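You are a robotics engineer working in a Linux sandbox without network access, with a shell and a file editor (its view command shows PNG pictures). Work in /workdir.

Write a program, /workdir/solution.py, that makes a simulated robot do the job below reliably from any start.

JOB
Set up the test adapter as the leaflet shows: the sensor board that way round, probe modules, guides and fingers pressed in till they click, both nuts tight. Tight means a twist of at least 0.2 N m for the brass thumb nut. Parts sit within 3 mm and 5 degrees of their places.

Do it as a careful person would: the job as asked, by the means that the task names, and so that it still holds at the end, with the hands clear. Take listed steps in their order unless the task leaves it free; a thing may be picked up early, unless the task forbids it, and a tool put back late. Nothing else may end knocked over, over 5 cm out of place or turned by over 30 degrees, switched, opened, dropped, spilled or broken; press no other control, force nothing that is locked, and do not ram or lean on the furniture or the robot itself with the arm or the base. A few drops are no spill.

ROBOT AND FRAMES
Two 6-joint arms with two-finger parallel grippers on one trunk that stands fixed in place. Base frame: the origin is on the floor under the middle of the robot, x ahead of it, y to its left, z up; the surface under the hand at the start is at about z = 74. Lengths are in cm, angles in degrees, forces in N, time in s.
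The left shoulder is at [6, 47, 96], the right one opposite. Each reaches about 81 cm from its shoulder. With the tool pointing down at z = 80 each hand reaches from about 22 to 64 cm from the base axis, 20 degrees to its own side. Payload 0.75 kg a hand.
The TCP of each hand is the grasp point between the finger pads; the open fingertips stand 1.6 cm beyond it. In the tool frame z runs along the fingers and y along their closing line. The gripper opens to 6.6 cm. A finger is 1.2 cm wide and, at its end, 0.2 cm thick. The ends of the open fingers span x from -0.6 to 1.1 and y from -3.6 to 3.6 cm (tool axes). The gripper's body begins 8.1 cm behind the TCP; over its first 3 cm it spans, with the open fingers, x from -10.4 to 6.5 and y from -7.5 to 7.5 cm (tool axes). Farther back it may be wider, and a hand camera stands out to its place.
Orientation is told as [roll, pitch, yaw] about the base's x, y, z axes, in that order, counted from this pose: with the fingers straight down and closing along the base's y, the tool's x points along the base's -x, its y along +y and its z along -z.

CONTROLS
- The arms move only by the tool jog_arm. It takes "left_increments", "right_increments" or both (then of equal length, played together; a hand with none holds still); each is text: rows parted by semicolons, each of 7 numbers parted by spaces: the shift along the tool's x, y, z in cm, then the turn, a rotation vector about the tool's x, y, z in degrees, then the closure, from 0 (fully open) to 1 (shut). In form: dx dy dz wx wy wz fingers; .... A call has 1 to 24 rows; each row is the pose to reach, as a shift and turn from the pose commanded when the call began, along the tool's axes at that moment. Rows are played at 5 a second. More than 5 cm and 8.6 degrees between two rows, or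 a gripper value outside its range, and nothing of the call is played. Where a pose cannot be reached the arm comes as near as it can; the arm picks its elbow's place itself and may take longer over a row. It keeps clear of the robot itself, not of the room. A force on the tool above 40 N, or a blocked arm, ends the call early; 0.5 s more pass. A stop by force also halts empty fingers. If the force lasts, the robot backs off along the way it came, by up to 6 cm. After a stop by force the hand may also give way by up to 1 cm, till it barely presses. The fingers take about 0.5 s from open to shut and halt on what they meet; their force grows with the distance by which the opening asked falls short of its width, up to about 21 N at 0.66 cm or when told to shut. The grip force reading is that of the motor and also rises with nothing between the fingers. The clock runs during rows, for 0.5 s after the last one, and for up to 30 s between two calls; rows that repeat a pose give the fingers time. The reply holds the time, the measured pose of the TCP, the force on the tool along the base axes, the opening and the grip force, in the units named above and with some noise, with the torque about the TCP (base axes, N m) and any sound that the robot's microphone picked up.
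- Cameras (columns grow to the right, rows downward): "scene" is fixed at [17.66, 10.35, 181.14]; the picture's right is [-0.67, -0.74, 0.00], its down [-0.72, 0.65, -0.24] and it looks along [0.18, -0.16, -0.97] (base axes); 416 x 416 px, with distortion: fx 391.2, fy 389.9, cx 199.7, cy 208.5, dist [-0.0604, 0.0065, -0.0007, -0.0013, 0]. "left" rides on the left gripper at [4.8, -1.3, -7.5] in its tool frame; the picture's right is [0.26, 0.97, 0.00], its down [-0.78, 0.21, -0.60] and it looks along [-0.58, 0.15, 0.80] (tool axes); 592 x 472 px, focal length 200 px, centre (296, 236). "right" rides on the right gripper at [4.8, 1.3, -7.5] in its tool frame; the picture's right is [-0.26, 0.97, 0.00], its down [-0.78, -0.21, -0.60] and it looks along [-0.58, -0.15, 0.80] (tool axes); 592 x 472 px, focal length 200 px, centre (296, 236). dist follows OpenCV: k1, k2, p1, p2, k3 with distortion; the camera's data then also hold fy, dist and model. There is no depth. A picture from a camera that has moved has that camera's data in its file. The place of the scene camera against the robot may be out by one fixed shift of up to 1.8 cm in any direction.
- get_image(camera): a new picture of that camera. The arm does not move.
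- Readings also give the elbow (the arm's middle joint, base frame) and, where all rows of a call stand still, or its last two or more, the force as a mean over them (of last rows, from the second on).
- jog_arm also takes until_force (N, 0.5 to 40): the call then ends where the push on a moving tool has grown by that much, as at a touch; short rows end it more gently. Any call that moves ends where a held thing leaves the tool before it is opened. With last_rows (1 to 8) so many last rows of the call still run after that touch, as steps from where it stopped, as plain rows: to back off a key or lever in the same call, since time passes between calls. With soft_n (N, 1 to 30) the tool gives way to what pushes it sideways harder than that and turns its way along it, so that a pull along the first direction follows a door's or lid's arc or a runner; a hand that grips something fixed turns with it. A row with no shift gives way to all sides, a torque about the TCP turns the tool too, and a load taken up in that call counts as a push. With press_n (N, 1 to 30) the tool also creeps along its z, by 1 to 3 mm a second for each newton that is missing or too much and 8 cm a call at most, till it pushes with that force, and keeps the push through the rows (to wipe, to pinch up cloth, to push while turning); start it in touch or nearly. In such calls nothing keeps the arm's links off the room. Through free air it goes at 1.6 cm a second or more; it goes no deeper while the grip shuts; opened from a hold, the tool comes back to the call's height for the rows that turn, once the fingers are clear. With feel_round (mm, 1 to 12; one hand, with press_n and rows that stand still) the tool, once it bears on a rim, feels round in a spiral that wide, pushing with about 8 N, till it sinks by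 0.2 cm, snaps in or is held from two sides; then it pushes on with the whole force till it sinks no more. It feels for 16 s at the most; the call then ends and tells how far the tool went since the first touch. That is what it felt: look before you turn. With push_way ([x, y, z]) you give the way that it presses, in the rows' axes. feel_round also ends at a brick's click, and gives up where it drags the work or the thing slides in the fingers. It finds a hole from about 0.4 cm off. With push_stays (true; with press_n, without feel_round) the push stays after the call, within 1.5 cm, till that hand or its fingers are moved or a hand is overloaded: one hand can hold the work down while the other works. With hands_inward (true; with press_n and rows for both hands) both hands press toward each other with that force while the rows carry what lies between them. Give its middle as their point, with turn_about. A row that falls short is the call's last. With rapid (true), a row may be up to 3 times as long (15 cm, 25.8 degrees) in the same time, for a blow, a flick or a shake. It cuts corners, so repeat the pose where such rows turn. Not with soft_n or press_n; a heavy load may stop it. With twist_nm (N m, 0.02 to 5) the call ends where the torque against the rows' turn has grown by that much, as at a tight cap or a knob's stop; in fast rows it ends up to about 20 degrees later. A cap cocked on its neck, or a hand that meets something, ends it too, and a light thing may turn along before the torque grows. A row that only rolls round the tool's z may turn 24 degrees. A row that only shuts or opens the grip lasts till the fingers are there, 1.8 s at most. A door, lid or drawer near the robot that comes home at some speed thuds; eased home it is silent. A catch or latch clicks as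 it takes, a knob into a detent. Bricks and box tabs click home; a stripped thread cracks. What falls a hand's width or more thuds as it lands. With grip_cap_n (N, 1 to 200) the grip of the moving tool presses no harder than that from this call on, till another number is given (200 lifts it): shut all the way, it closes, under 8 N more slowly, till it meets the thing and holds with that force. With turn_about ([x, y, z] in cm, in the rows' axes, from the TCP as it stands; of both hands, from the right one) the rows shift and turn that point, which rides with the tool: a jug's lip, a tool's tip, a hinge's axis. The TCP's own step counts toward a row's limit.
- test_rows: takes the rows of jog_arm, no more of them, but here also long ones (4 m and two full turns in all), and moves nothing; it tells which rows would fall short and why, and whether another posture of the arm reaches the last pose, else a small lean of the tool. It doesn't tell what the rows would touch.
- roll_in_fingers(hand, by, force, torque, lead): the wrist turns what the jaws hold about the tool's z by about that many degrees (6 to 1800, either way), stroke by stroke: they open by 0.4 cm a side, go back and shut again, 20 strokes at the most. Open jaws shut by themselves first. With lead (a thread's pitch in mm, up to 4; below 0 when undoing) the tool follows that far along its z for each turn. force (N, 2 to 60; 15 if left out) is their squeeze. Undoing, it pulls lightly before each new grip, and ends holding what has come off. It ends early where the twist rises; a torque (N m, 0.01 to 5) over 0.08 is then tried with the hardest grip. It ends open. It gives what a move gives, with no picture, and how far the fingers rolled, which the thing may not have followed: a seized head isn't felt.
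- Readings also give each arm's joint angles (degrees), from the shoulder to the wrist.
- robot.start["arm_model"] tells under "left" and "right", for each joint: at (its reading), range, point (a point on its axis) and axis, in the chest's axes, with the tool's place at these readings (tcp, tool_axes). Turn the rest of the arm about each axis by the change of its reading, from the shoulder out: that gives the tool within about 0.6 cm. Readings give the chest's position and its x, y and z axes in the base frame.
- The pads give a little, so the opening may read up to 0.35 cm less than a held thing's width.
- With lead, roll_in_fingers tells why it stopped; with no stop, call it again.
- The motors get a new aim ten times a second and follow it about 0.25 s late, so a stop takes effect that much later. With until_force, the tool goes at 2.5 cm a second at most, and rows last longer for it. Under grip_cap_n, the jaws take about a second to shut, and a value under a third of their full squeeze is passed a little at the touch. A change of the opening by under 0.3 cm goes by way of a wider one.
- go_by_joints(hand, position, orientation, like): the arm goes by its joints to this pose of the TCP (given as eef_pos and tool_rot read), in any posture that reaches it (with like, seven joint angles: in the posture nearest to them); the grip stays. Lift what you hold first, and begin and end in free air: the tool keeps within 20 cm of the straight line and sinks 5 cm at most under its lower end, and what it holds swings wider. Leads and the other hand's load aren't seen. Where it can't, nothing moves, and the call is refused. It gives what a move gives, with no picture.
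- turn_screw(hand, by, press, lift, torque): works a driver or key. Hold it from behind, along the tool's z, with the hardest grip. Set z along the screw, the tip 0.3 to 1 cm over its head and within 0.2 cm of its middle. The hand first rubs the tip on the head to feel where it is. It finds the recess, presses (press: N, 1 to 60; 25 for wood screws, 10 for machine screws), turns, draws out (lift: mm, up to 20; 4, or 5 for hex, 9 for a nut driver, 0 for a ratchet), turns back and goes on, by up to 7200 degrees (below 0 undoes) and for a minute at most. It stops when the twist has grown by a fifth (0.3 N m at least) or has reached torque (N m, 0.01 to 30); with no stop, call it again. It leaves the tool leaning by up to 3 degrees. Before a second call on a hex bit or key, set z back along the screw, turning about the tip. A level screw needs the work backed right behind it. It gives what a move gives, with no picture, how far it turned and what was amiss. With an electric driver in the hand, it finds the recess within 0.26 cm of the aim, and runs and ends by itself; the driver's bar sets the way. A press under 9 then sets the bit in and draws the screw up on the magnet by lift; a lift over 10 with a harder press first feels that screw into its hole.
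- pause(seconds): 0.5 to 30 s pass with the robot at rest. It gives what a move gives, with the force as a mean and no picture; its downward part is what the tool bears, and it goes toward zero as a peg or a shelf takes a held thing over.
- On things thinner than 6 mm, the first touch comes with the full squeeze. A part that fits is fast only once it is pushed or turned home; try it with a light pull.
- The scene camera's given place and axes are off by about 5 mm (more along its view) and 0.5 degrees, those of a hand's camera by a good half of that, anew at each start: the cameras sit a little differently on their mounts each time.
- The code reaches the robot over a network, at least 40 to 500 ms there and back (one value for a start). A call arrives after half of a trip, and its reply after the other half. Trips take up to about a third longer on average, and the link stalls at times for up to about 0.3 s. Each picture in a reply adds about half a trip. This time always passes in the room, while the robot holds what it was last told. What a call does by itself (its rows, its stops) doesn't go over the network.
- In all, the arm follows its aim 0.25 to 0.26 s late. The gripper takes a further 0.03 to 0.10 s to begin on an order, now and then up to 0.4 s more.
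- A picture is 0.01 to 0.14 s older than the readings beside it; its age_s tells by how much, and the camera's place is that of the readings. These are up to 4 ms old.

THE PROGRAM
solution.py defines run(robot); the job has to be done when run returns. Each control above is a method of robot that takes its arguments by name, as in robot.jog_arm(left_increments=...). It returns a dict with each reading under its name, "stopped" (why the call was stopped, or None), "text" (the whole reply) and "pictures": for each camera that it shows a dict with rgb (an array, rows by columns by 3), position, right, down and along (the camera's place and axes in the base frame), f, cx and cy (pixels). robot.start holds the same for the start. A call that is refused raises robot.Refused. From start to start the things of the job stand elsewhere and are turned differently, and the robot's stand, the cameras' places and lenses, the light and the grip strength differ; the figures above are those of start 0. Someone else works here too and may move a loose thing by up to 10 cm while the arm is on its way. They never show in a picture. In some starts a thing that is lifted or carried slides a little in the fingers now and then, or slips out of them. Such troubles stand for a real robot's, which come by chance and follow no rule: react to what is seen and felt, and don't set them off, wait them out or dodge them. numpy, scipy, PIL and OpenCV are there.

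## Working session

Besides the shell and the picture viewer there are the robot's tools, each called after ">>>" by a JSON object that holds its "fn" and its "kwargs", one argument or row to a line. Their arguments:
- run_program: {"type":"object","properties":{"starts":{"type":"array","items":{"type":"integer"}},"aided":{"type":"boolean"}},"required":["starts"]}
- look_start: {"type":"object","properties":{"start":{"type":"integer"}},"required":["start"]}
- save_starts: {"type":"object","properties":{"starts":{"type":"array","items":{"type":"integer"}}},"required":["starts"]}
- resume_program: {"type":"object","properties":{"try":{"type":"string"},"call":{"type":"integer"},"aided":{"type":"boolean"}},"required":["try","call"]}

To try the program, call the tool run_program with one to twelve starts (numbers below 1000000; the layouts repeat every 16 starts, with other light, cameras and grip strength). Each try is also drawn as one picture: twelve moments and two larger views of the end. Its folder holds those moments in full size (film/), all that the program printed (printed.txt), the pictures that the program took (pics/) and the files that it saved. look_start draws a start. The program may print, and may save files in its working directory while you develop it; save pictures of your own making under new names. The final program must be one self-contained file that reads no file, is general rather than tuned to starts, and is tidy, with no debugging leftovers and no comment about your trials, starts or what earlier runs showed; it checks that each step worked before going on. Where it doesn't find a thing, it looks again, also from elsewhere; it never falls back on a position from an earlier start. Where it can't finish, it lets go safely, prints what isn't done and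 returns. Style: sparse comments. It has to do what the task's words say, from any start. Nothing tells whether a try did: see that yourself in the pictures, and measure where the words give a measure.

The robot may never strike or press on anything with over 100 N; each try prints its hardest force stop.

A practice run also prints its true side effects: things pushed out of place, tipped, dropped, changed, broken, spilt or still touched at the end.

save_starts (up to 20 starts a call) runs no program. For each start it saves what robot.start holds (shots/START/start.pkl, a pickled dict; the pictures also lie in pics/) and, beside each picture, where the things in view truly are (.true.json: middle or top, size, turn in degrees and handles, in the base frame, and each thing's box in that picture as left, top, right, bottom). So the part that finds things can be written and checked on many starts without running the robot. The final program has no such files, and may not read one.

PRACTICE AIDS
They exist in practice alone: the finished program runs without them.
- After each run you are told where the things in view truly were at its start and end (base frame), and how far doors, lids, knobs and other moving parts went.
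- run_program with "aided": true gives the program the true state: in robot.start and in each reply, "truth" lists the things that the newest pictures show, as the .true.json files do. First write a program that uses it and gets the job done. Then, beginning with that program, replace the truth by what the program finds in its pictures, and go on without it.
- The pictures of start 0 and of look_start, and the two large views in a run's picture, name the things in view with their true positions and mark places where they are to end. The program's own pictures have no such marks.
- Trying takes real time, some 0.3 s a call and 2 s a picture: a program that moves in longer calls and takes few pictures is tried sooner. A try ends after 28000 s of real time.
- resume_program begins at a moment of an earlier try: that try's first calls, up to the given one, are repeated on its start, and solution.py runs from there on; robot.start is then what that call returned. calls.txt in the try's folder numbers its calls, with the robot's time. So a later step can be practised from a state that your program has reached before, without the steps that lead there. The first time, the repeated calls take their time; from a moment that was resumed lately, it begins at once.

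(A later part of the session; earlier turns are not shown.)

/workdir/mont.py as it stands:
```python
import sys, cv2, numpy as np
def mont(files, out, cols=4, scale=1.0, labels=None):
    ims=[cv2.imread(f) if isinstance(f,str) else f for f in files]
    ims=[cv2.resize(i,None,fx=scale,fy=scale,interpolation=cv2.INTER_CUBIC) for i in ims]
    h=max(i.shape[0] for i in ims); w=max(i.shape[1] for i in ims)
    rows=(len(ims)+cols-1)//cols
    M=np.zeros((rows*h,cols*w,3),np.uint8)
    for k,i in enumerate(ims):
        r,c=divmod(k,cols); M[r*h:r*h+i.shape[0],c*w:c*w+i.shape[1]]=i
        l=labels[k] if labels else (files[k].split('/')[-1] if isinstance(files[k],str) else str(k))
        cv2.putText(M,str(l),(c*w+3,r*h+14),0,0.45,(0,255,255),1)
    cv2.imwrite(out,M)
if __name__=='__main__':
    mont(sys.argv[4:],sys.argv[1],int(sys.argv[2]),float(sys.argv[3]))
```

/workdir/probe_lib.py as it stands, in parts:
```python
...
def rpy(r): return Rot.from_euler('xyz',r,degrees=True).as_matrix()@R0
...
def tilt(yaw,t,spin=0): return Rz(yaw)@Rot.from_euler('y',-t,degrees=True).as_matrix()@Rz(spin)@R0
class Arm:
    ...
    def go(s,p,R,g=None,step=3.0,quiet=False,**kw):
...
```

>>> {"fn": "run_program", "kwargs": {
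  "starts": [1,2,3,4,5,6,7,8],
  "aided": true
}}

```text
start 1: the program ran to its end; ended at 7 s after 3 calls; force stops 0; side effects: none; picture: runs/004_start1/film.png
truly, at the start (base frame, cm): white board carrier middle [42.4, 26.4, 75.8], turned -72.0 degrees; green sensor board middle [50.8, 29.2, 76.0], turned -72.0 degrees; brown bridge bar middle [58.3, 31.7, 75.7], turned -72.0 degrees; short black sleeve middle [43.1, -0.3, 74.9], turned -94.0 degrees; tall silver sleeve middle [44.1, 4.3, 75.5], turned -103.0 degrees; short black sleeve middle [49.7, -2.2, 74.9], turned -84.0 degrees; tall silver sleeve middle [43.5, -12.8, 75.5], turned -51.0 degrees; red probe module middle [48.3, -26.5, 76.1], turned -124.0 degrees; blue probe module middle [42.9, -34.4, 76.1], turned -124.0 degrees; yellow probe module middle [53.1, -29.7, 76.1], turned -124.0 degrees; yellow probe module middle [50.4, -33.7, 76.1], turned -124.0 degrees; red probe module middle [45.6, -30.4, 76.1], turned -124.0 degrees; blue probe module middle [40.2, -38.4, 76.1], turned -124.0 degrees; black board guide middle [47.7, -37.7, 75.7], turned -124.0 degrees; brass thumb nut middle [64.0, -37.1, 74.7], turned -87.0 degrees; black board guide middle [44.9, -41.6, 75.7], turned -124.0 degrees
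truly, at the end (base frame, cm): white board carrier middle [42.4, 26.4, 75.8], turned -72.0 degrees; green sensor board middle [50.8, 29.2, 76.0], turned -72.0 degrees; brown bridge bar middle [58.3, 31.7, 75.7], turned -72.0 degrees; short black sleeve middle [43.1, -0.3, 74.9], turned -94.0 degrees; tall silver sleeve middle [44.1, 4.3, 75.5], turned -103.0 degrees; short black sleeve middle [49.7, -2.2, 74.9], turned -84.0 degrees; tall silver sleeve middle [43.5, -12.8, 75.5], turned -51.0 degrees; red probe module middle [48.3, -26.5, 76.1], turned -124.0 degrees; blue probe module middle [42.9, -34.4, 76.1], turned -124.0 degrees; yellow probe module middle [53.1, -29.7, 76.1], turned -124.0 degrees; yellow probe module middle [50.4, -33.7, 76.1], turned -124.0 degrees; red probe module middle [45.6, -30.4, 76.1], turned -124.0 degrees; blue probe module middle [40.2, -38.4, 76.1], turned -124.0 degrees; black board guide middle [47.7, -37.7, 75.7], turned -124.0 degrees; brass thumb nut middle [64.0, -37.1, 74.7], turned -87.0 degrees; black board guide middle [44.9, -41.6, 75.7], turned -124.0 degrees

start 2: the program ran to its end; ended at 8 s after 3 calls; force stops 0; side effects: none; picture: runs/004_start2/film.png
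truly, at the start (base frame, cm): white board carrier middle [39.7, 23.4, 75.8], turned -61.0 degrees; green sensor board middle [47.4, 27.7, 76.0], turned -61.0 degrees; brown bridge bar middle [54.3, 31.6, 75.7], turned -61.0 degrees; short black sleeve middle [49.9, -11.7, 74.9], turned -71.0 degrees; tall silver sleeve middle [40.1, -2.9, 75.5], turned -79.0 degrees; short black sleeve middle [45.7, 6.2, 74.9], turned -89.0 degrees; tall silver sleeve middle [57.3, -20.7, 75.5], turned -90.0 degrees; red probe module middle [39.8, -21.6, 76.1], turned -111.0 degrees; blue probe module middle [36.4, -30.6, 76.1], turned -111.0 degrees; yellow probe module middle [45.2, -23.6, 76.1], turned -111.0 degrees; yellow probe module middle [43.5, -28.1, 76.1], turned -111.0 degrees; red probe module middle [38.1, -26.1, 76.1], turned -111.0 degrees; blue probe module middle [34.7, -35.1, 76.1], turned -111.0 degrees; black board guide middle [41.8, -32.6, 75.7], turned -111.0 degrees; brass thumb nut middle [55.5, -31.5, 74.7], turned -77.0 degrees; black board guide middle [40.2, -37.1, 75.7], turned -111.0 degrees
truly, at the end (base frame, cm): white board carrier middle [39.7, 23.4, 75.8], turned -61.0 degrees; green sensor board middle [47.4, 27.7, 76.0], turned -61.0 degrees; brown bridge bar middle [54.3, 31.6, 75.7], turned -61.0 degrees; short black sleeve middle [49.9, -11.7, 74.9], turned -71.0 degrees; tall silver sleeve middle [40.1, -2.9, 75.5], turned -79.0 degrees; short black sleeve middle [45.7, 6.2, 74.9], turned -89.0 degrees; tall silver sleeve middle [57.3, -20.7, 75.5], turned -90.0 degrees; red probe module middle [39.8, -21.6, 76.1], turned -111.0 degrees; blue probe module middle [36.4, -30.6, 76.1], turned -111.0 degrees; yellow probe module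 middle [45.2, -23.6, 76.1], turned -111.0 degrees; yellow probe module middle [43.5, -28.1, 76.1], turned -111.0 degrees; red probe module middle [38.1, -26.1, 76.1], turned -111.0 degrees; blue probe module middle [34.7, -35.1, 76.1], turned -111.0 degrees; black board guide middle [41.8, -32.6, 75.7], turned -111.0 degrees; brass thumb nut middle [55.5, -31.5, 74.7], turned -77.0 degrees; black board guide middle [40.2, -37.1, 75.7], turned -111.0 degrees

start 3: the program ran to its end; ended at 8 s after 3 calls; force stops 0; side effects: none; picture: runs/004_start3/film.png
truly, at the start (base frame, cm): white board carrier middle [47.9, 32.5, 75.8], turned -107.0 degrees; green sensor board middle [56.3, 29.9, 76.0], turned -107.0 degrees; brown bridge bar middle [63.9, 27.6, 75.7], turned -107.0 degrees; short black sleeve middle [42.8, -10.3, 74.9], turned -90.0 degrees; tall silver sleeve middle [50.6, -0.1, 75.5], turned -89.0 degrees; short black sleeve middle [44.1, -3.5, 74.9], turned -127.0 degrees; tall silver sleeve middle [39.4, -6.0, 75.5], turned -61.0 degrees; red probe module middle [45.5, -27.3, 76.1], turned -94.0 degrees; blue probe module middle [44.8, -36.9, 76.1], turned -94.0 degrees; yellow probe module middle [51.2, -27.7, 76.1], turned -94.0 degrees; yellow probe module middle [50.9, -32.5, 76.1], turned -94.0 degrees; red probe module middle [45.1, -32.1, 76.1], turned -94.0 degrees; blue probe module middle [44.4, -41.6, 76.1], turned -94.0 degrees; black board guide middle [50.6, -37.3, 75.7], turned -94.0 degrees; brass thumb nut middle [70.6, -35.9, 74.7], turned -65.0 degrees; black board guide middle [50.2, -42.0, 75.7], turned -94.0 degrees
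truly, at the end (base frame, cm): white board carrier middle [47.9, 32.5, 75.8], turned -107.0 degrees; green sensor board middle [56.3, 29.9, 76.0], turned -107.0 degrees; brown bridge bar middle [63.9, 27.6, 75.7], turned -107.0 degrees; short black sleeve middle [42.8, -10.3, 74.9], turned -90.0 degrees; tall silver sleeve middle [50.6, -0.1, 75.5], turned -89.0 degrees; short black sleeve middle [44.1, -3.5, 74.9], turned -127.0 degrees; tall silver sleeve middle [39.4, -6.0, 75.5], turned -61.0 degrees; red probe module middle [45.5, -27.3, 76.1], turned -94.0 degrees; blue probe module middle [44.8, -36.9, 76.1], turned -94.0 degrees; yellow probe module middle [51.2, -27.7, 76.1], turned -94.0 degrees; yellow probe module middle [50.9, -32.5, 76.1], turned -94.0 degrees; red probe module middle [45.1, -32.1, 76.1], turned -94.0 degrees; blue probe module middle [44.4, -41.6, 76.1], turned -94.0 degrees; black board guide middle [50.6, -37.3, 75.7], turned -94.0 degrees; brass thumb nut middle [70.6, -35.9, 74.7], turned -65.0 degrees; black board guide middle [50.2, -42.0, 75.7], turned -94.0 degrees

start 4: the program ran to its end; ended at 7 s after 3 calls; force stops 0; side effects: none; picture: runs/004_start4/film.png
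truly, at the start (base frame, cm): white board carrier middle [50.4, 26.3, 75.8], turned -98.0 degrees; green sensor board middle [59.1, 25.2, 76.0], turned -98.0 degrees; brown bridge bar middle [66.9, 24.1, 75.7], turned -98.0 degrees; short black sleeve middle [46.4, 4.3, 74.9], turned -74.0 degrees; tall silver sleeve middle [57.6, 12.0, 75.5], turned -126.0 degrees; short black sleeve middle [50.5, -8.8, 74.9], turned -120.0 degrees; tall silver sleeve middle [43.8, -13.9, 75.5], turned -85.0 degrees; red probe module middle [41.9, -20.2, 76.1], turned -118.0 degrees; blue probe module middle [37.3, -28.7, 76.1], turned -118.0 degrees; yellow probe module middle [47.0, -23.0, 76.1], turned -118.0 degrees; yellow probe module middle [44.7, -27.2, 76.1], turned -118.0 degrees; red probe module middle [39.6, -24.4, 76.1], turned -118.0 degrees; blue probe module middle [35.1, -32.9, 76.1], turned -118.0 degrees; black board guide middle [42.4, -31.4, 75.7], turned -118.0 degrees; brass thumb nut middle [58.3, -29.0, 74.7], turned -77.0 degrees; black board guide middle [40.2, -35.6, 75.7], turned -118.0 degrees
truly, at the end (base frame, cm): white board carrier middle [50.4, 26.3, 75.8], turned -98.0 degrees; green sensor board middle [59.1, 25.2, 76.0], turned -98.0 degrees; brown bridge bar middle [66.9, 24.1, 75.7], turned -98.0 degrees; short black sleeve middle [46.4, 4.3, 74.9], turned -74.0 degrees; tall silver sleeve middle [57.6, 12.0, 75.5], turned -126.0 degrees; short black sleeve middle [50.5, -8.8, 74.9], turned -120.0 degrees; tall silver sleeve middle [43.8, -13.9, 75.5], turned -85.0 degrees; red probe module middle [41.9, -20.2, 76.1], turned -118.0 degrees; blue probe module middle [37.3, -28.7, 76.1], turned -118.0 degrees; yellow probe module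 middle [47.0, -23.0, 76.1], turned -118.0 degrees; yellow probe module middle [44.7, -27.2, 76.1], turned -118.0 degrees; red probe module middle [39.6, -24.4, 76.1], turned -118.0 degrees; blue probe module middle [35.1, -32.9, 76.1], turned -118.0 degrees; black board guide middle [42.4, -31.4, 75.7], turned -118.0 degrees; brass thumb nut middle [58.3, -29.0, 74.7], turned -77.0 degrees; black board guide middle [40.2, -35.6, 75.7], turned -118.0 degrees

start 5: the program ran to its end; ended at 7 s after 3 calls; force stops 0; side effects: none; picture: runs/004_start5/film.png
truly, at the start (base frame, cm): white board carrier middle [42.9, 24.2, 75.8], turned -97.0 degrees; green sensor board middle [51.7, 23.2, 76.0], turned -97.0 degrees; brown bridge bar middle [59.5, 22.2, 75.7], turned -97.0 degrees; short black sleeve middle [49.5, 0.9, 74.9], turned -66.0 degrees; tall silver sleeve middle [51.5, 9.3, 75.5], turned -123.0 degrees; short black sleeve middle [45.2, -0.1, 74.9], turned -88.0 degrees; tall silver sleeve middle [46.7, -13.0, 75.5], turned -58.0 degrees; red probe module middle [43.8, -21.7, 76.1], turned -119.0 degrees; blue probe module middle [39.1, -30.1, 76.1], turned -119.0 degrees; yellow probe module middle [48.9, -24.5, 76.1], turned -119.0 degrees; yellow probe module middle [46.5, -28.7, 76.1], turned -119.0 degrees; red probe module middle [41.5, -25.9, 76.1], turned -119.0 degrees; blue probe module middle [36.8, -34.3, 76.1], turned -119.0 degrees; black board guide middle [44.2, -32.9, 75.7], turned -119.0 degrees; brass thumb nut middle [67.5, -37.2, 74.7], turned -120.0 degrees; black board guide middle [41.8, -37.1, 75.7], turned -119.0 degrees
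truly, at the end (base frame, cm): white board carrier middle [42.9, 24.2, 75.8], turned -97.0 degrees; green sensor board middle [51.7, 23.2, 76.0], turned -97.0 degrees; brown bridge bar middle [59.5, 22.2, 75.7], turned -97.0 degrees; short black sleeve middle [49.5, 0.9, 74.9], turned -66.0 degrees; tall silver sleeve middle [51.5, 9.3, 75.5], turned -123.0 degrees; short black sleeve middle [45.2, -0.1, 74.9], turned -88.0 degrees; tall silver sleeve middle [46.7, -13.0, 75.5], turned -58.0 degrees; red probe module middle [43.8, -21.7, 76.1], turned -119.0 degrees; blue probe module middle [39.1, -30.1, 76.1], turned -119.0 degrees; yellow probe module middle [48.9, -24.5, 76.1], turned -119.0 degrees; yellow probe module middle [46.5, -28.7, 76.1], turned -119.0 degrees; red probe module middle [41.5, -25.9, 76.1], turned -119.0 degrees; blue probe module middle [36.8, -34.3, 76.1], turned -119.0 degrees; black board guide middle [44.2, -32.9, 75.7], turned -119.0 degrees; brass thumb nut middle [67.5, -37.2, 74.7], turned -120.0 degrees; black board guide middle [41.8, -37.1, 75.7], turned -119.0 degrees

start 6: the program ran to its end; ended at 8 s after 3 calls; force stops 0; side effects: none; picture: runs/004_start6/film.png
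truly, at the start (base frame, cm): white board carrier middle [54.4, 28.7, 75.8], turned -88.0 degrees; green sensor board middle [63.2, 29.1, 76.0], turned -88.0 degrees; brown bridge bar middle [71.1, 29.4, 75.7], turned -88.0 degrees; short black sleeve middle [43.3, 1.5, 74.9], turned -115.0 degrees; tall silver sleeve middle [48.4, 6.7, 75.5], turned -58.0 degrees; short black sleeve middle [50.4, -2.1, 74.9], turned -51.0 degrees; tall silver sleeve middle [39.5, -4.7, 75.5], turned -86.0 degrees; red probe module middle [44.0, -22.3, 76.1], turned -73.0 degrees; blue probe module middle [46.7, -31.5, 76.1], turned -73.0 degrees; yellow probe module middle [49.5, -20.6, 76.1], turned -73.0 degrees; yellow probe module middle [50.9, -25.2, 76.1], turned -73.0 degrees; red probe module middle [45.3, -26.9, 76.1], turned -73.0 degrees; blue probe module middle [48.1, -36.1, 76.1], turned -73.0 degrees; black board guide middle [52.3, -29.8, 75.7], turned -73.0 degrees; brass thumb nut middle [73.4, -33.7, 74.7], turned -104.0 degrees; black board guide middle [53.7, -34.4, 75.7], turned -73.0 degrees
truly, at the end (base frame, cm): white board carrier middle [54.4, 28.7, 75.8], turned -88.0 degrees; green sensor board middle [63.2, 29.1, 76.0], turned -88.0 degrees; brown bridge bar middle [71.1, 29.4, 75.7], turned -88.0 degrees; short black sleeve middle [43.3, 1.5, 74.9], turned -115.0 degrees; tall silver sleeve middle [48.4, 6.7, 75.5], turned -58.0 degrees; short black sleeve middle [50.4, -2.1, 74.9], turned -51.0 degrees; tall silver sleeve middle [39.5, -4.7, 75.5], turned -86.0 degrees; red probe module middle [44.0, -22.3, 76.1], turned -73.0 degrees; blue probe module middle [46.7, -31.5, 76.1], turned -73.0 degrees; yellow probe module middle [49.5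, -20.6, 76.1], turned -73.0 degrees; yellow probe module middle [50.9, -25.2, 76.1], turned -73.0 degrees; red probe module middle [45.3, -26.9, 76.1], turned -73.0 degrees; blue probe module middle [48.1, -36.1, 76.1], turned -73.0 degrees; black board guide middle [52.3, -29.8, 75.7], turned -73.0 degrees; brass thumb nut middle [73.4, -33.7, 74.7], turned -104.0 degrees; black board guide middle [53.7, -34.4, 75.7], turned -73.0 degrees

start 7: the program ran to its end; ended at 8 s after 3 calls; force stops 0; side effects: none; picture: runs/004_start7/film.png
truly, at the start (base frame, cm): white board carrier middle [59.2, 24.3, 75.8], turned -57.0 degrees; green sensor board middle [66.6, 29.1, 76.0], turned -57.0 degrees; brown bridge bar middle [73.2, 33.5, 75.7], turned -57.0 degrees; short black sleeve middle [49.4, -11.5, 74.9], turned -115.0 degrees; tall silver sleeve middle [42.0, -9.0, 75.5], turned -129.0 degrees; short black sleeve middle [49.2, 5.7, 74.9], turned -91.0 degrees; tall silver sleeve middle [48.4, -18.0, 75.5], turned -55.0 degrees; red probe module middle [46.9, -23.5, 76.1], turned -127.0 degrees; blue probe module middle [41.2, -31.2, 76.1], turned -127.0 degrees; yellow probe module middle [51.6, -26.9, 76.1], turned -127.0 degrees; yellow probe module middle [48.7, -30.8, 76.1], turned -127.0 degrees; red probe module middle [44.1, -27.3, 76.1], turned -127.0 degrees; blue probe module middle [38.3, -35.0, 76.1], turned -127.0 degrees; black board guide middle [45.8, -34.6, 75.7], turned -127.0 degrees; brass thumb nut middle [58.8, -27.4, 74.7], turned -125.0 degrees; black board guide middle [43.0, -38.5, 75.7], turned -127.0 degrees
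truly, at the end (base frame, cm): white board carrier middle [59.2, 24.3, 75.8], turned -57.0 degrees; green sensor board middle [66.6, 29.1, 76.0], turned -57.0 degrees; brown bridge bar middle [73.2, 33.5, 75.7], turned -57.0 degrees; short black sleeve middle [49.4, -11.5, 74.9], turned -115.0 degrees; tall silver sleeve middle [42.0, -9.0, 75.5], turned -129.0 degrees; short black sleeve middle [49.2, 5.7, 74.9], turned -91.0 degrees; tall silver sleeve middle [48.4, -18.0, 75.5], turned -55.0 degrees; red probe module middle [46.9, -23.5, 76.1], turned -127.0 degrees; blue probe module middle [41.2, -31.2, 76.1], turned -127.0 degrees; yellow probe module middle [51.6, -26.9, 76.1], turned -127.0 degrees; yellow probe module middle [48.7, -30.8, 76.1], turned -127.0 degrees; red probe module middle [44.1, -27.3, 76.1], turned -127.0 degrees; blue probe module middle [38.3, -35.0, 76.1], turned -127.0 degrees; black board guide middle [45.8, -34.6, 75.7], turned -127.0 degrees; brass thumb nut middle [58.8, -27.4, 74.7], turned -125.0 degrees; black board guide middle [43.0, -38.5, 75.7], turned -127.0 degrees

start 8: the program ran to its end; ended at 8 s after 3 calls; force stops 0; side effects: none; picture: runs/004_start8/film.png
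truly, at the start (base frame, cm): white board carrier middle [45.9, 32.0, 75.8], turned -125.0 degrees; green sensor board middle [53.1, 26.9, 76.0], turned -125.0 degrees; brown bridge bar middle [59.6, 22.4, 75.7], turned -125.0 degrees; short black sleeve middle [44.8, -13.2, 74.9], turned -98.0 degrees; tall silver sleeve middle [42.3, -3.4, 75.5], turned -66.0 degrees; short black sleeve middle [51.9, -18.1, 74.9], turned -71.0 degrees; tall silver sleeve middle [46.8, -18.6, 75.5], turned -64.0 degrees; red probe module middle [43.2, -25.3, 76.1], turned -115.0 degrees; blue probe module middle [39.1, -34.0, 76.1], turned -115.0 degrees; yellow probe module middle [48.4, -27.7, 76.1], turned -115.0 degrees; yellow probe module middle [46.4, -32.1, 76.1], turned -115.0 degrees; red probe module middle [41.2, -29.6, 76.1], turned -115.0 degrees; blue probe module middle [37.1, -38.3, 76.1], turned -115.0 degrees; black board guide middle [44.4, -36.4, 75.7], turned -115.0 degrees; brass thumb nut middle [69.8, -42.1, 74.7], turned -65.0 degrees; black board guide middle [42.3, -40.8, 75.7], turned -115.0 degrees
truly, at the end (base frame, cm): white board carrier middle [45.9, 32.0, 75.8], turned -125.0 degrees; green sensor board middle [53.1, 26.9, 76.0], turned -125.0 degrees; brown bridge bar middle [59.6, 22.4, 75.7], turned -125.0 degrees; short black sleeve middle [44.8, -13.2, 74.9], turned -98.0 degrees; tall silver sleeve middle [42.3, -3.4, 75.5], turned -66.0 degrees; short black sleeve middle [51.9, -18.1, 74.9], turned -71.0 degrees; tall silver sleeve middle [46.8, -18.6, 75.5], turned -64.0 degrees; red probe module middle [43.2, -25.3, 76.1], turned -115.0 degrees; blue probe module middle [39.1, -34.0, 76.1], turned -115.0 degrees; yellow probe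 module middle [48.4, -27.7, 76.1], turned -115.0 degrees; yellow probe module middle [46.4, -32.1, 76.1], turned -115.0 degrees; red probe module middle [41.2, -29.6, 76.1], turned -115.0 degrees; blue probe module middle [37.1, -38.3, 76.1], turned -115.0 degrees; black board guide middle [44.4, -36.4, 75.7], turned -115.0 degrees; brass thumb nut middle [69.8, -42.1, 74.7], turned -65.0 degrees; black board guide middle [42.3, -40.8, 75.7], turned -115.0 degrees
```

```bash
cd /workdir; cat > ortho.py <<'EOF'
import numpy as np, cv2, json, glob
def load(f):
    c=json.load(open(f[:-4]+'.json')); c['rgb']=cv2.imread(f)[:,:,::-1].copy(); return c
def project(c,P):
    d=np.asarray(P,float)-np.array(c['position'])
    x=d@np.array(c['right']); y=d@np.array(c['down']); z=d@np.array(c['along'])
    x=x/z; y=y/z
    if 'dist' in c and c['dist'] is not None:
        k1,k2,p1,p2,k3=c['dist']; r2=x*x+y*y; k=1+k1*r2+k2*r2*r2+k3*r2**3
        x,y=x*k+2*p1*x*y+p2*(r2+2*x*x),y*k+p1*(r2+2*y*y)+2*p2*x*y
    return np.stack([c['f']*x+c['cx'],c.get('fy',c['f'])*y+c['cy']],-1)
def ortho(c,z,x0=85,x1=28,y0=48,y1=-55,res=0.2):
    X,Y=np.meshgrid(np.arange(x0,x1,-res),np.arange(y0,y1,-res),indexing='ij')
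    uv=project(c,np.stack([X,Y,np.full_like(X,z)],-1)).astype(np.float32)
    return cv2.remap(c['rgb'],uv[...,0]-.5,uv[...,1]-.5,cv2.INTER_CUBIC)
EOF
python3 -c "
from ortho import *
from mont import mont
fs=['runs/003_start0/pics/004_scene.png']+[sorted(glob.glob(f'runs/004_start{i}/pics/*_scene.png'))[-1] for i in range(1,9)]
ims=[]
for f in fs:
    o=ortho(load(f),76,res=1/6)[:,:,::-1].copy()
    for x in range(30,90,10):
        for y in range(-50,50,10): cv2.circle(o,(int((48-y)*6),int((85-x)*6)),1,(0,0,255),-1)
    for s in (47,-47):
        for r,col in ((60,(255,0,0)),(70,(255,0,255))): cv2.circle(o,(int((48-s)*6),int((85-6)*6)),r*6,col,1)
    ims.append(o)
mont(ims,'v/a.png',3,1)
"
```

```text
(no output)
```

View /workdir/v/a.png

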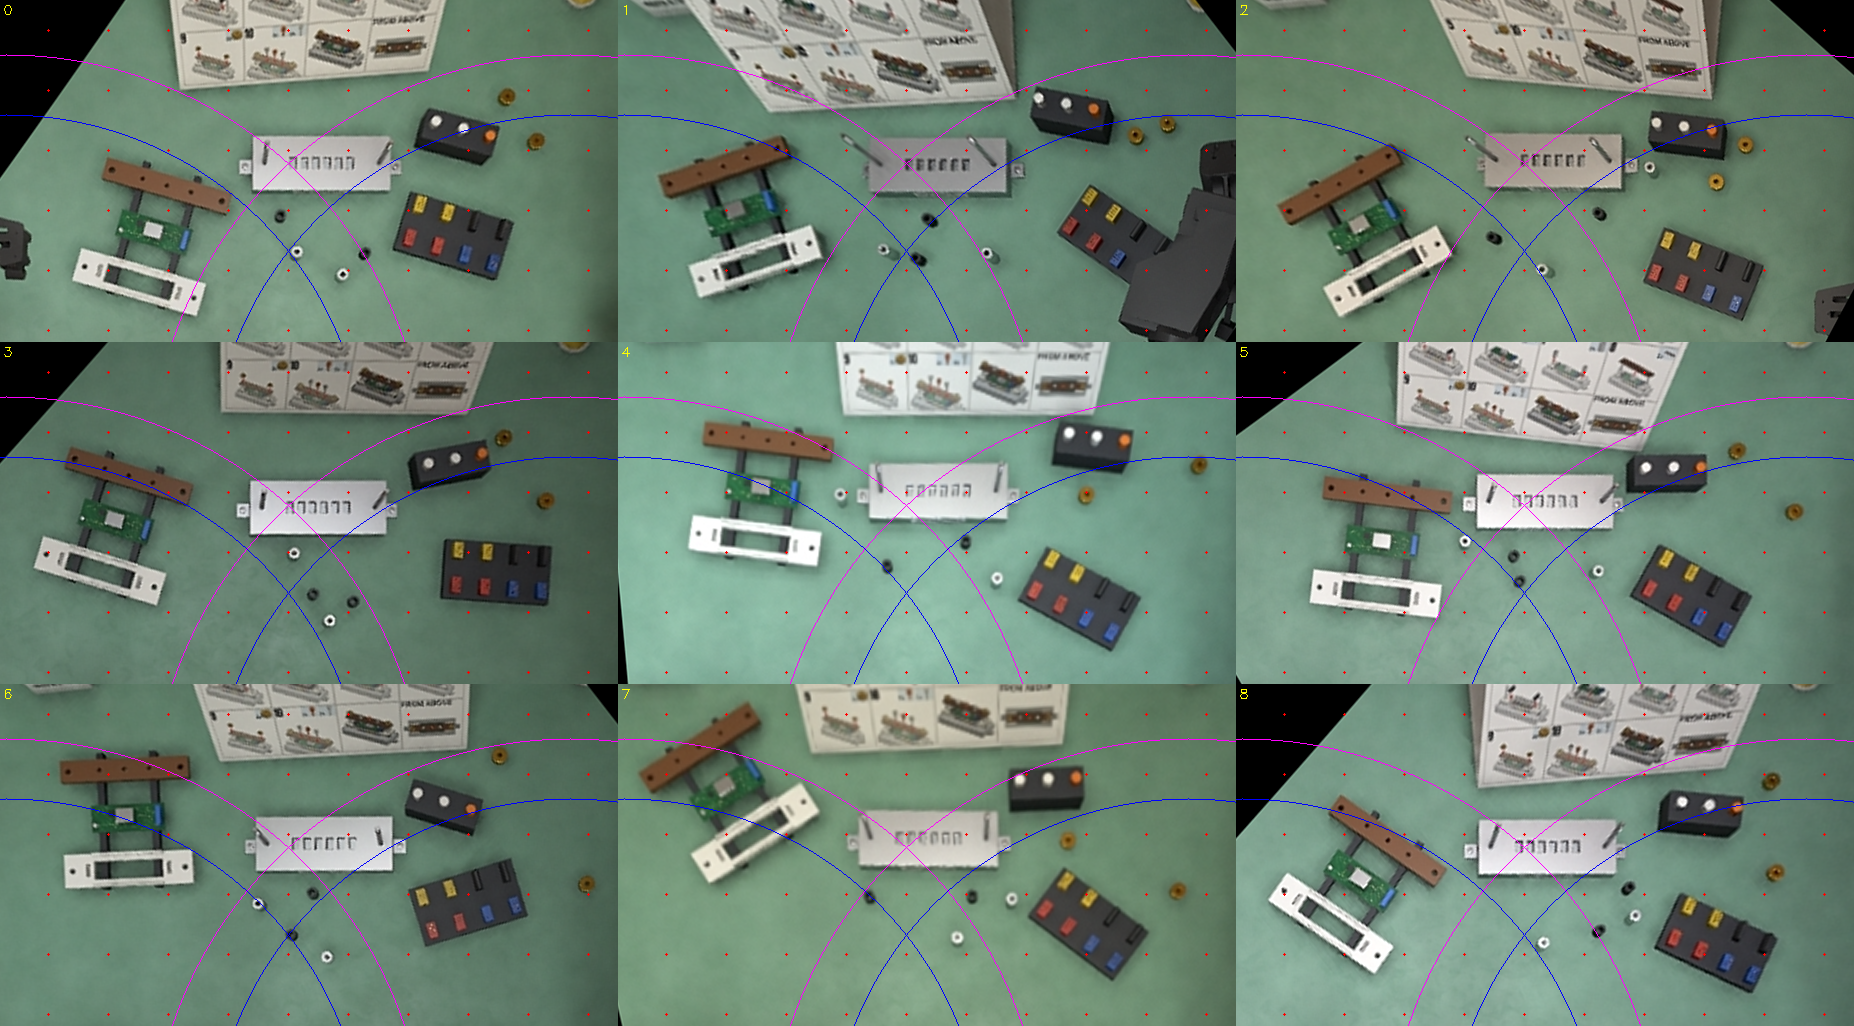

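```bash
cd /workdir; ls -l --time-style=full-iso runs/004_start*/printed.txt | awk '{print $7,$9}'; cat probe_lib.py > solution.py; cat >> solution.py <<'EOF'
S={'left':np.array([6,47,96.]),'right':np.array([6,-47,96.])}
def run(robot):
    L=Arm(robot,'left'); Rr=Arm(robot,'right')
    log=[]
    def shot(A,p,R,name,g=None):
        d=np.linalg.norm(np.array(p)-20*R[:,2]-S[A.side])
        if d>59.8: print('skip',name,d); return
        r=A.go(p,R,g=g,quiet=True); im=robot.get_image(camera=A.side)
        print(name,'%.1f'%d,np.round(np.array(r[A.side+'_eef_pos'])-p,2),r['stopped'])
        log.append((name,A.side,{k:v for k,v in r.items() if k!='pictures'},im['pictures'][A.side]))
    L.go([30,45,100],rpy([0,0,0]),quiet=True)
    Rr.go([50,-20,100],tilt(20,30),quiet=True)
    shot(Rr,[66,-18,98],tilt(30,50),'leaf1')
    shot(Rr,[66,-10,98],tilt(30,70),'leaf2')
    shot(Rr,[66,-6,92],tilt(40,70),'leaf3')
    shot(Rr,[68,-14,90],tilt(30,60),'leaf4')
    shot(Rr,[55,-8,92],tilt(20,35),'base1')
    shot(Rr,[57,-5,86],tilt(0,45),'base2')
    shot(Rr,[57,-2,81],tilt(0,45),'base3')
    shot(Rr,[57,-7,81],tilt(0,30),'base4',g=0.75)
    shot(Rr,[57,-10,90],tilt(40,20),'base5',g=0)
    Rr.go([52,-14,94],tilt(0,20,-90),quiet=True)
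    shot(Rr,[56,-6,92],tilt(20,40,-90),'base6')
    shot(Rr,[56,-6,92],tilt(20,40,-175),'base7')
    shot(Rr,[58,-5,86],tilt(0,45,-180),'base8')
    shot(Rr,[58,-5,83],tilt(0,40,-180),'base9')
    Rr.go([52,-14,94],tilt(0,20,-180),quiet=True)
    shot(Rr,[48,-26,84],tilt(-17,40,-180),'tray1')
    Rr.go([48,-26,94],tilt(0,20,-90),quiet=True)
    shot(Rr,[50,-26,84],tilt(-17,0),'tray2')
    shot(Rr,[45.5,-23.6,80.5],tilt(-17,45),'tray3')
    shot(Rr,[49,-30,80],tilt(-17,30),'tray4')
    Rr.go([55,-30,88],tilt(0,20),quiet=True)
    shot(Rr,[63,-30,83],tilt(0,20),'fing1')
    shot(Rr,[64,-38,80],tilt(0,20),'nut1')
    Rr.go([50,-30,95],tilt(0,20),quiet=True)
    Rr.go([42,-8,100],tilt(0,0),quiet=True)
    shot(L,[40,14,103],tilt(-90,45),'grip1')
    shot(L,[28,12,100],tilt(-50,45),'grip2')
    Rr.go([35,-45,100],tilt(0,0),quiet=True)
    shot(L,[44,25,88],tilt(-16,-15),'car1')
    shot(L,[40,25.7,81],tilt(-16,0),'car2')
    shot(L,[38,26,80],tilt(-16,40),'car3')
    shot(L,[50,23,81],tilt(-16,0),'brd1')
    shot(L,[46,24,80],tilt(-16,40),'brd2')
    shot(L,[55,21,81],tilt(-16,10),'bar1')
    L.go([45,18,92],tilt(-16,10),quiet=True)
    shot(L,[56,8,90],tilt(-30,35),'baseL1')
    shot(L,[64,8,96],tilt(-30,60),'leafL1')
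    shot(L,[66,10,90],tilt(-30,60),'leafL2')
    pickle.dump(log,open('log.pkl','wb'))
EOF
```

```text
07:46:29.127071050 runs/004_start1/printed.txt
07:46:28.132207010 runs/004_start2/printed.txt
07:46:12.296008494 runs/004_start3/printed.txt
07:46:13.584362567 runs/004_start4/printed.txt
07:46:12.555075358 runs/004_start5/printed.txt
07:46:13.039756709 runs/004_start6/printed.txt
07:46:29.338684258 runs/004_start7/printed.txt
07:46:29.802297800 runs/004_start8/printed.txt
```

>>> {"fn": "run_program", "kwargs": {
  "starts": [0],
  "aided": true
}}

```text
start 0: the program ran to its end; ended at 84 s after 70 calls; force stops 0; side effects: none; picture: runs/005_start0/film.png
truly, at the start (base frame, cm): white board carrier middle [38.7, 26.1, 75.8], turned -106.0 degrees; green sensor board middle [47.1, 23.7, 76.0], turned -106.0 degrees; brown bridge bar middle [54.7, 21.5, 75.7], turned -106.0 degrees; short black sleeve middle [43.7, -11.7, 74.9], turned -129.0 degrees; tall silver sleeve middle [43.5, -0.1, 75.5], turned -101.0 degrees; short black sleeve middle [50.0, 2.5, 74.9], turned -61.0 degrees; tall silver sleeve middle [39.8, -7.6, 75.5], turned -73.0 degrees; red probe module middle [46.1, -18.8, 76.1], turned -107.0 degrees; blue probe module middle [43.3, -28.0, 76.1], turned -107.0 degrees; yellow probe module middle [51.6, -20.5, 76.1], turned -107.0 degrees; yellow probe module middle [50.2, -25.1, 76.1], turned -107.0 degrees; red probe module middle [44.7, -23.4, 76.1], turned -107.0 degrees; blue probe module middle [41.9, -32.6, 76.1], turned -107.0 degrees; black board guide middle [48.9, -29.7, 75.7], turned -107.0 degrees; brass thumb nut middle [62.6, -40.3, 74.7], turned -94.0 degrees; black board guide middle [47.5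, -34.3, 75.7], turned -107.0 degrees
truly, at the end (base frame, cm): white board carrier middle [38.7, 26.1, 75.8], turned -106.0 degrees; green sensor board middle [47.1, 23.7, 76.0], turned -106.0 degrees; brown bridge bar middle [54.7, 21.5, 75.7], turned -106.0 degrees; short black sleeve middle [43.7, -11.7, 74.9], turned -129.0 degrees; tall silver sleeve middle [43.5, -0.1, 75.5], turned -101.0 degrees; short black sleeve middle [50.0, 2.5, 74.9], turned -61.0 degrees; tall silver sleeve middle [39.8, -7.6, 75.5], turned -73.0 degrees; red probe module middle [46.1, -18.8, 76.1], turned -107.0 degrees; blue probe module middle [43.3, -28.0, 76.1], turned -107.0 degrees; yellow probe module middle [51.6, -20.5, 76.1], turned -107.0 degrees; yellow probe module middle [50.2, -25.1, 76.1], turned -107.0 degrees; red probe module middle [44.7, -23.4, 76.1], turned -107.0 degrees; blue probe module middle [41.9, -32.6, 76.1], turned -107.0 degrees; black board guide middle [48.9, -29.7, 75.7], turned -107.0 degrees; brass thumb nut middle [62.6, -40.3, 74.7], turned -94.0 degrees; black board guide middle [47.5, -34.3, 75.7], turned -107.0 degrees
leaf1 53.5 [-0.2   0.16 -0.14] None
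leaf2 52.5 [ 0.02 -0.69 -0.25] None
leaf3 54.1 [-0.14 -3.82  4.69] None
leaf4 53.1 [-1.12 -3.84  3.34] None
base1 53.3 [-0.43 -2.21  4.24] None
base2 56.0 [ 0.   -2.61  4.91] None
base3 58.2 [ 0.43 -2.75  4.89] None
base4 57.3 [-0.28 -2.82  3.6 ] None
base5 57.6 [-0.81 -2.33  3.29] None
base6 53.9 [-0.06 -2.55  5.08] None
base7 53.9 [ 0.05 -2.43  5.  ] None
base8 56.7 [-1.87 -3.44 10.96] None
base9 57.5 [-1.13 -4.86 11.66] None
tray1 38.8 [15.95  2.58 13.84] None
tray2 49.4 [12.57  5.77 21.65] None
tray3 37.9 [16.89  4.67 23.14] None
tray4 38.9 [12.43  4.42 19.88] None
fing1 53.3 [ 6.65 -3.74 20.14] None
nut1 52.0 [ 1.7 -0.4 15. ] None
grip1 44.3 [-0.15  0.38  0.06] None
grip2 32.9 [ 0.04 -0.11 -0.07] None
car1 50.2 [-0.25 -0.03  0.16] None
car2 40.4 [-0.13 -0.11 -0.52] None
car3 26.3 [ 0.22 -0.44  0.55] None
brd1 50.4 [-0.21 -0.19  0.32] None
brd2 33.8 [-0.01 -0.11 -0.67] None
bar1 52.3 [-0.17 -0.27  0.18] None
baseL1 53.1 [-0.16  0.2   0.02] None
leafL1 53.6 [-0.32 -0.02 -0.19] None
leafL2 53.3 [-0.13 -0.05  0.46] None
```

```bash
cd /workdir; python3 -c "
import pickle
L=pickle.load(open('runs/005_start0/log.pkl','rb'))
for n,s,r,p in L[:19]:
    print(n,r[s+'_joint angles'],r[s+'_tool_rot'],[l for l in r['text'].split('\n') if not any(l.startswith(x) for x in ('t:','left_','right_','chest','right joints'))])
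print(L[0][2].keys())
print(L[0][2]['truth'] if 'truth' in L[0][2] else None)
from mont import mont
import cv2
D={n:cv2.rotate(p['rgb'][:,:,::-1],cv2.ROTATE_180) for n,s,r,p in L}
k=['leaf1','leaf2','leaf3','leaf4','leafL1','leafL2']
mont([D[n] for n in k],'v/a.png',3,1.1,k)
k=['grip1','grip2','car2','car3','brd1','brd2','bar1','baseL1','base3']
mont([D[n] for n in k],'v/b.png',3,1.1,k)
" | cut -c1-600
```

```text
leaf1 [24.7, 35.2, 0.0, 66.6, 8.8, 29.7, -10.8] [0.7, -49.0, 29.5] []
leaf2 [31.5, 38.9, 0.0, 71.0, -27.8, 2.8, 29.3] [2.6, -67.6, 27.3] ["right hand out of reach, approached as far as the arm can: row 3 (row 3: the arm can't take that pose from this posture; short by 0.5 cm and 1.0 degrees)"]
leaf3 [32.0, 40.4, 0.0, 70.8, -27.5, 1.0, 27.9] [0.5, -68.0, 30.9] ["right hand out of reach, approached as far as the arm can: row 1 (row 1: the arm can't take that pose from this posture; short by 1.0 cm and 2.0 degrees)"]
leaf4 [26.8, 38.0, 0.0, 75.4, -24.8, 10.1, 27.1] [0.0, -57.5, 21.9] []
base1 [42.6, 34.1, 0.0, 64.7, -21.0, 54.2, 38.5] [-1.2, -33.2, 12.6] []
base2 [48.1, 48.9, 0.0, 52.5, -42.4, 59.4, 71.8] [-1.3, -43.7, -7.2] []
base3 [49.6, 59.6, 0.0, 41.3, -42.6, 60.7, 72.7] [-1.4, -43.7, -7.1] []
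base4 [43.3, 53.8, 0.0, 49.1, -25.8, 62.4, 60.4] [-1.8, -28.2, -7.6] []
base5 [34.9, 44.5, 0.0, 46.9, -0.9, 71.9, 3.1] [0.1, -16.7, 31.9] []
base6 [43.7, 36.2, 0.0, 61.4, -25.4, 51.6, 132.7] [38.4, -0.3, -78.8] []
base7 [43.5, 36.5, 0.0, 60.9, -24.5, 51.6, 172.1] [30.8, 23.5, -112.1] ['right hand out of reach, approached as far as the arm can: row 8 (row 8: joint 6 at its end (1 is at the shoulder); short by 0.2 cm and 8.0 degrees)']
base8 [43.4, 36.6, 0.0, 60.7, -24.4, 51.6, 172.1] [30.8, 23.6, -112.2] ['right hand out of reach, approached as far as the arm can: row 1 (row 1: joint 6 at its end (1 is at the shoulder); short by 1.5 cm and 6.0 degrees)']
base9 [42.3, 39.7, 0.0, 58.4, -24.4, 55.2, 172.1] [29.3, 19.8, -115.3] []
tray1 [27.1, 31.3, 0.0, 70.0, -24.1, 41.7, 172.3] [32.3, 28.7, -124.0] ['right hand out of reach, approached as far as the arm can: row 6 (row 6: joint 6 at its end (1 is at the shoulder); short by 2.5 cm and 5.0 degrees)']
tray2 [29.4, 50.6, 0.0, 14.1, -12.9, 89.9, 87.7] [25.5, -12.6, -64.1] ['right hand out of reach, approached as far as the arm can: row 1 (row 1: the arm is stretched; short by 0.4 cm and 3.0 degrees)']
tray3 [34.9, 54.1, 0.0, 13.9, -27.6, 89.8, 92.8] [25.9, -24.3, -69.0] ['right hand out of reach, approached as far as the arm can: row 3 (row 3: the arm is stretched; short by 1.0 cm and 6.0 degrees)']
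tray4 [24.0, 32.5, 0.0, 58.1, -9.5, 65.1, 87.3] [23.9, -10.7, -63.5] []
fing1 [8.5, 54.1, 0.0, 13.2, 10.8, 84.1, 52.1] [29.2, -9.1, -44.3] ['right hand out of reach, approached as far as the arm can: row 3 (row 3: the arm is stretched; short by 1.7 cm and 0.0 degrees)']
nut1 [4.0, 34.9, 0.0, 64.0, 15.2, 56.3, 40.8] [27.5, -7.7, -44.4] []
dict_keys(['stopped', 'text', 't', 'left_eef_pos', 'left_tool_rot', 'left_ft_force', 'left_mean force', 'left_moment', 'left_width', 'left_gripper_force', 'left_joint angles', 'left_elbow', 'right_eef_pos', 'right_tool_rot', 'right_ft_force', 'right_mean force', 'right_moment', 'right_width', 'right_gripper_force', 'right_joint angles', 'right_elbow', "right joints allow a turn about the tool's z of", 'chest position', 'chest axes', 'truth'])
[{'name': 'white board carrier', 'centre': [38.7, 26.1, 75.8], 'size': [21.6, 5.6, 1.3], 'yaw': -106.0, 'tilt': 0, 'foot_top_z': [75.2, 76.4]}, {'name': 'green sensor board', 'centre': [47.1, 23.7, 76.0], 'size': [12.4, 4.6, 1.6], 'yaw': -106.0, 'tilt': 0, 'foot_top_z': [75.2, 76.8]}, {'name': 'brown bridge bar', 'centre': [54.7, 21.5, 75.7], 'size': [21.6, 3.6, 1.0], 'yaw': -106.0, 'tilt': 0, 'foot_top_z': [75.2, 76.2]}, {'name': 'short black sleeve', 'centre': [43.7, -11.7, 74.9], 'size': [1.8, 1.8, 1.8], 'yaw': -129.0, 'tilt': 0, 'foot_top_z': [74.0, 75.8]}, {'name': 'tall silver sleeve', '
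```

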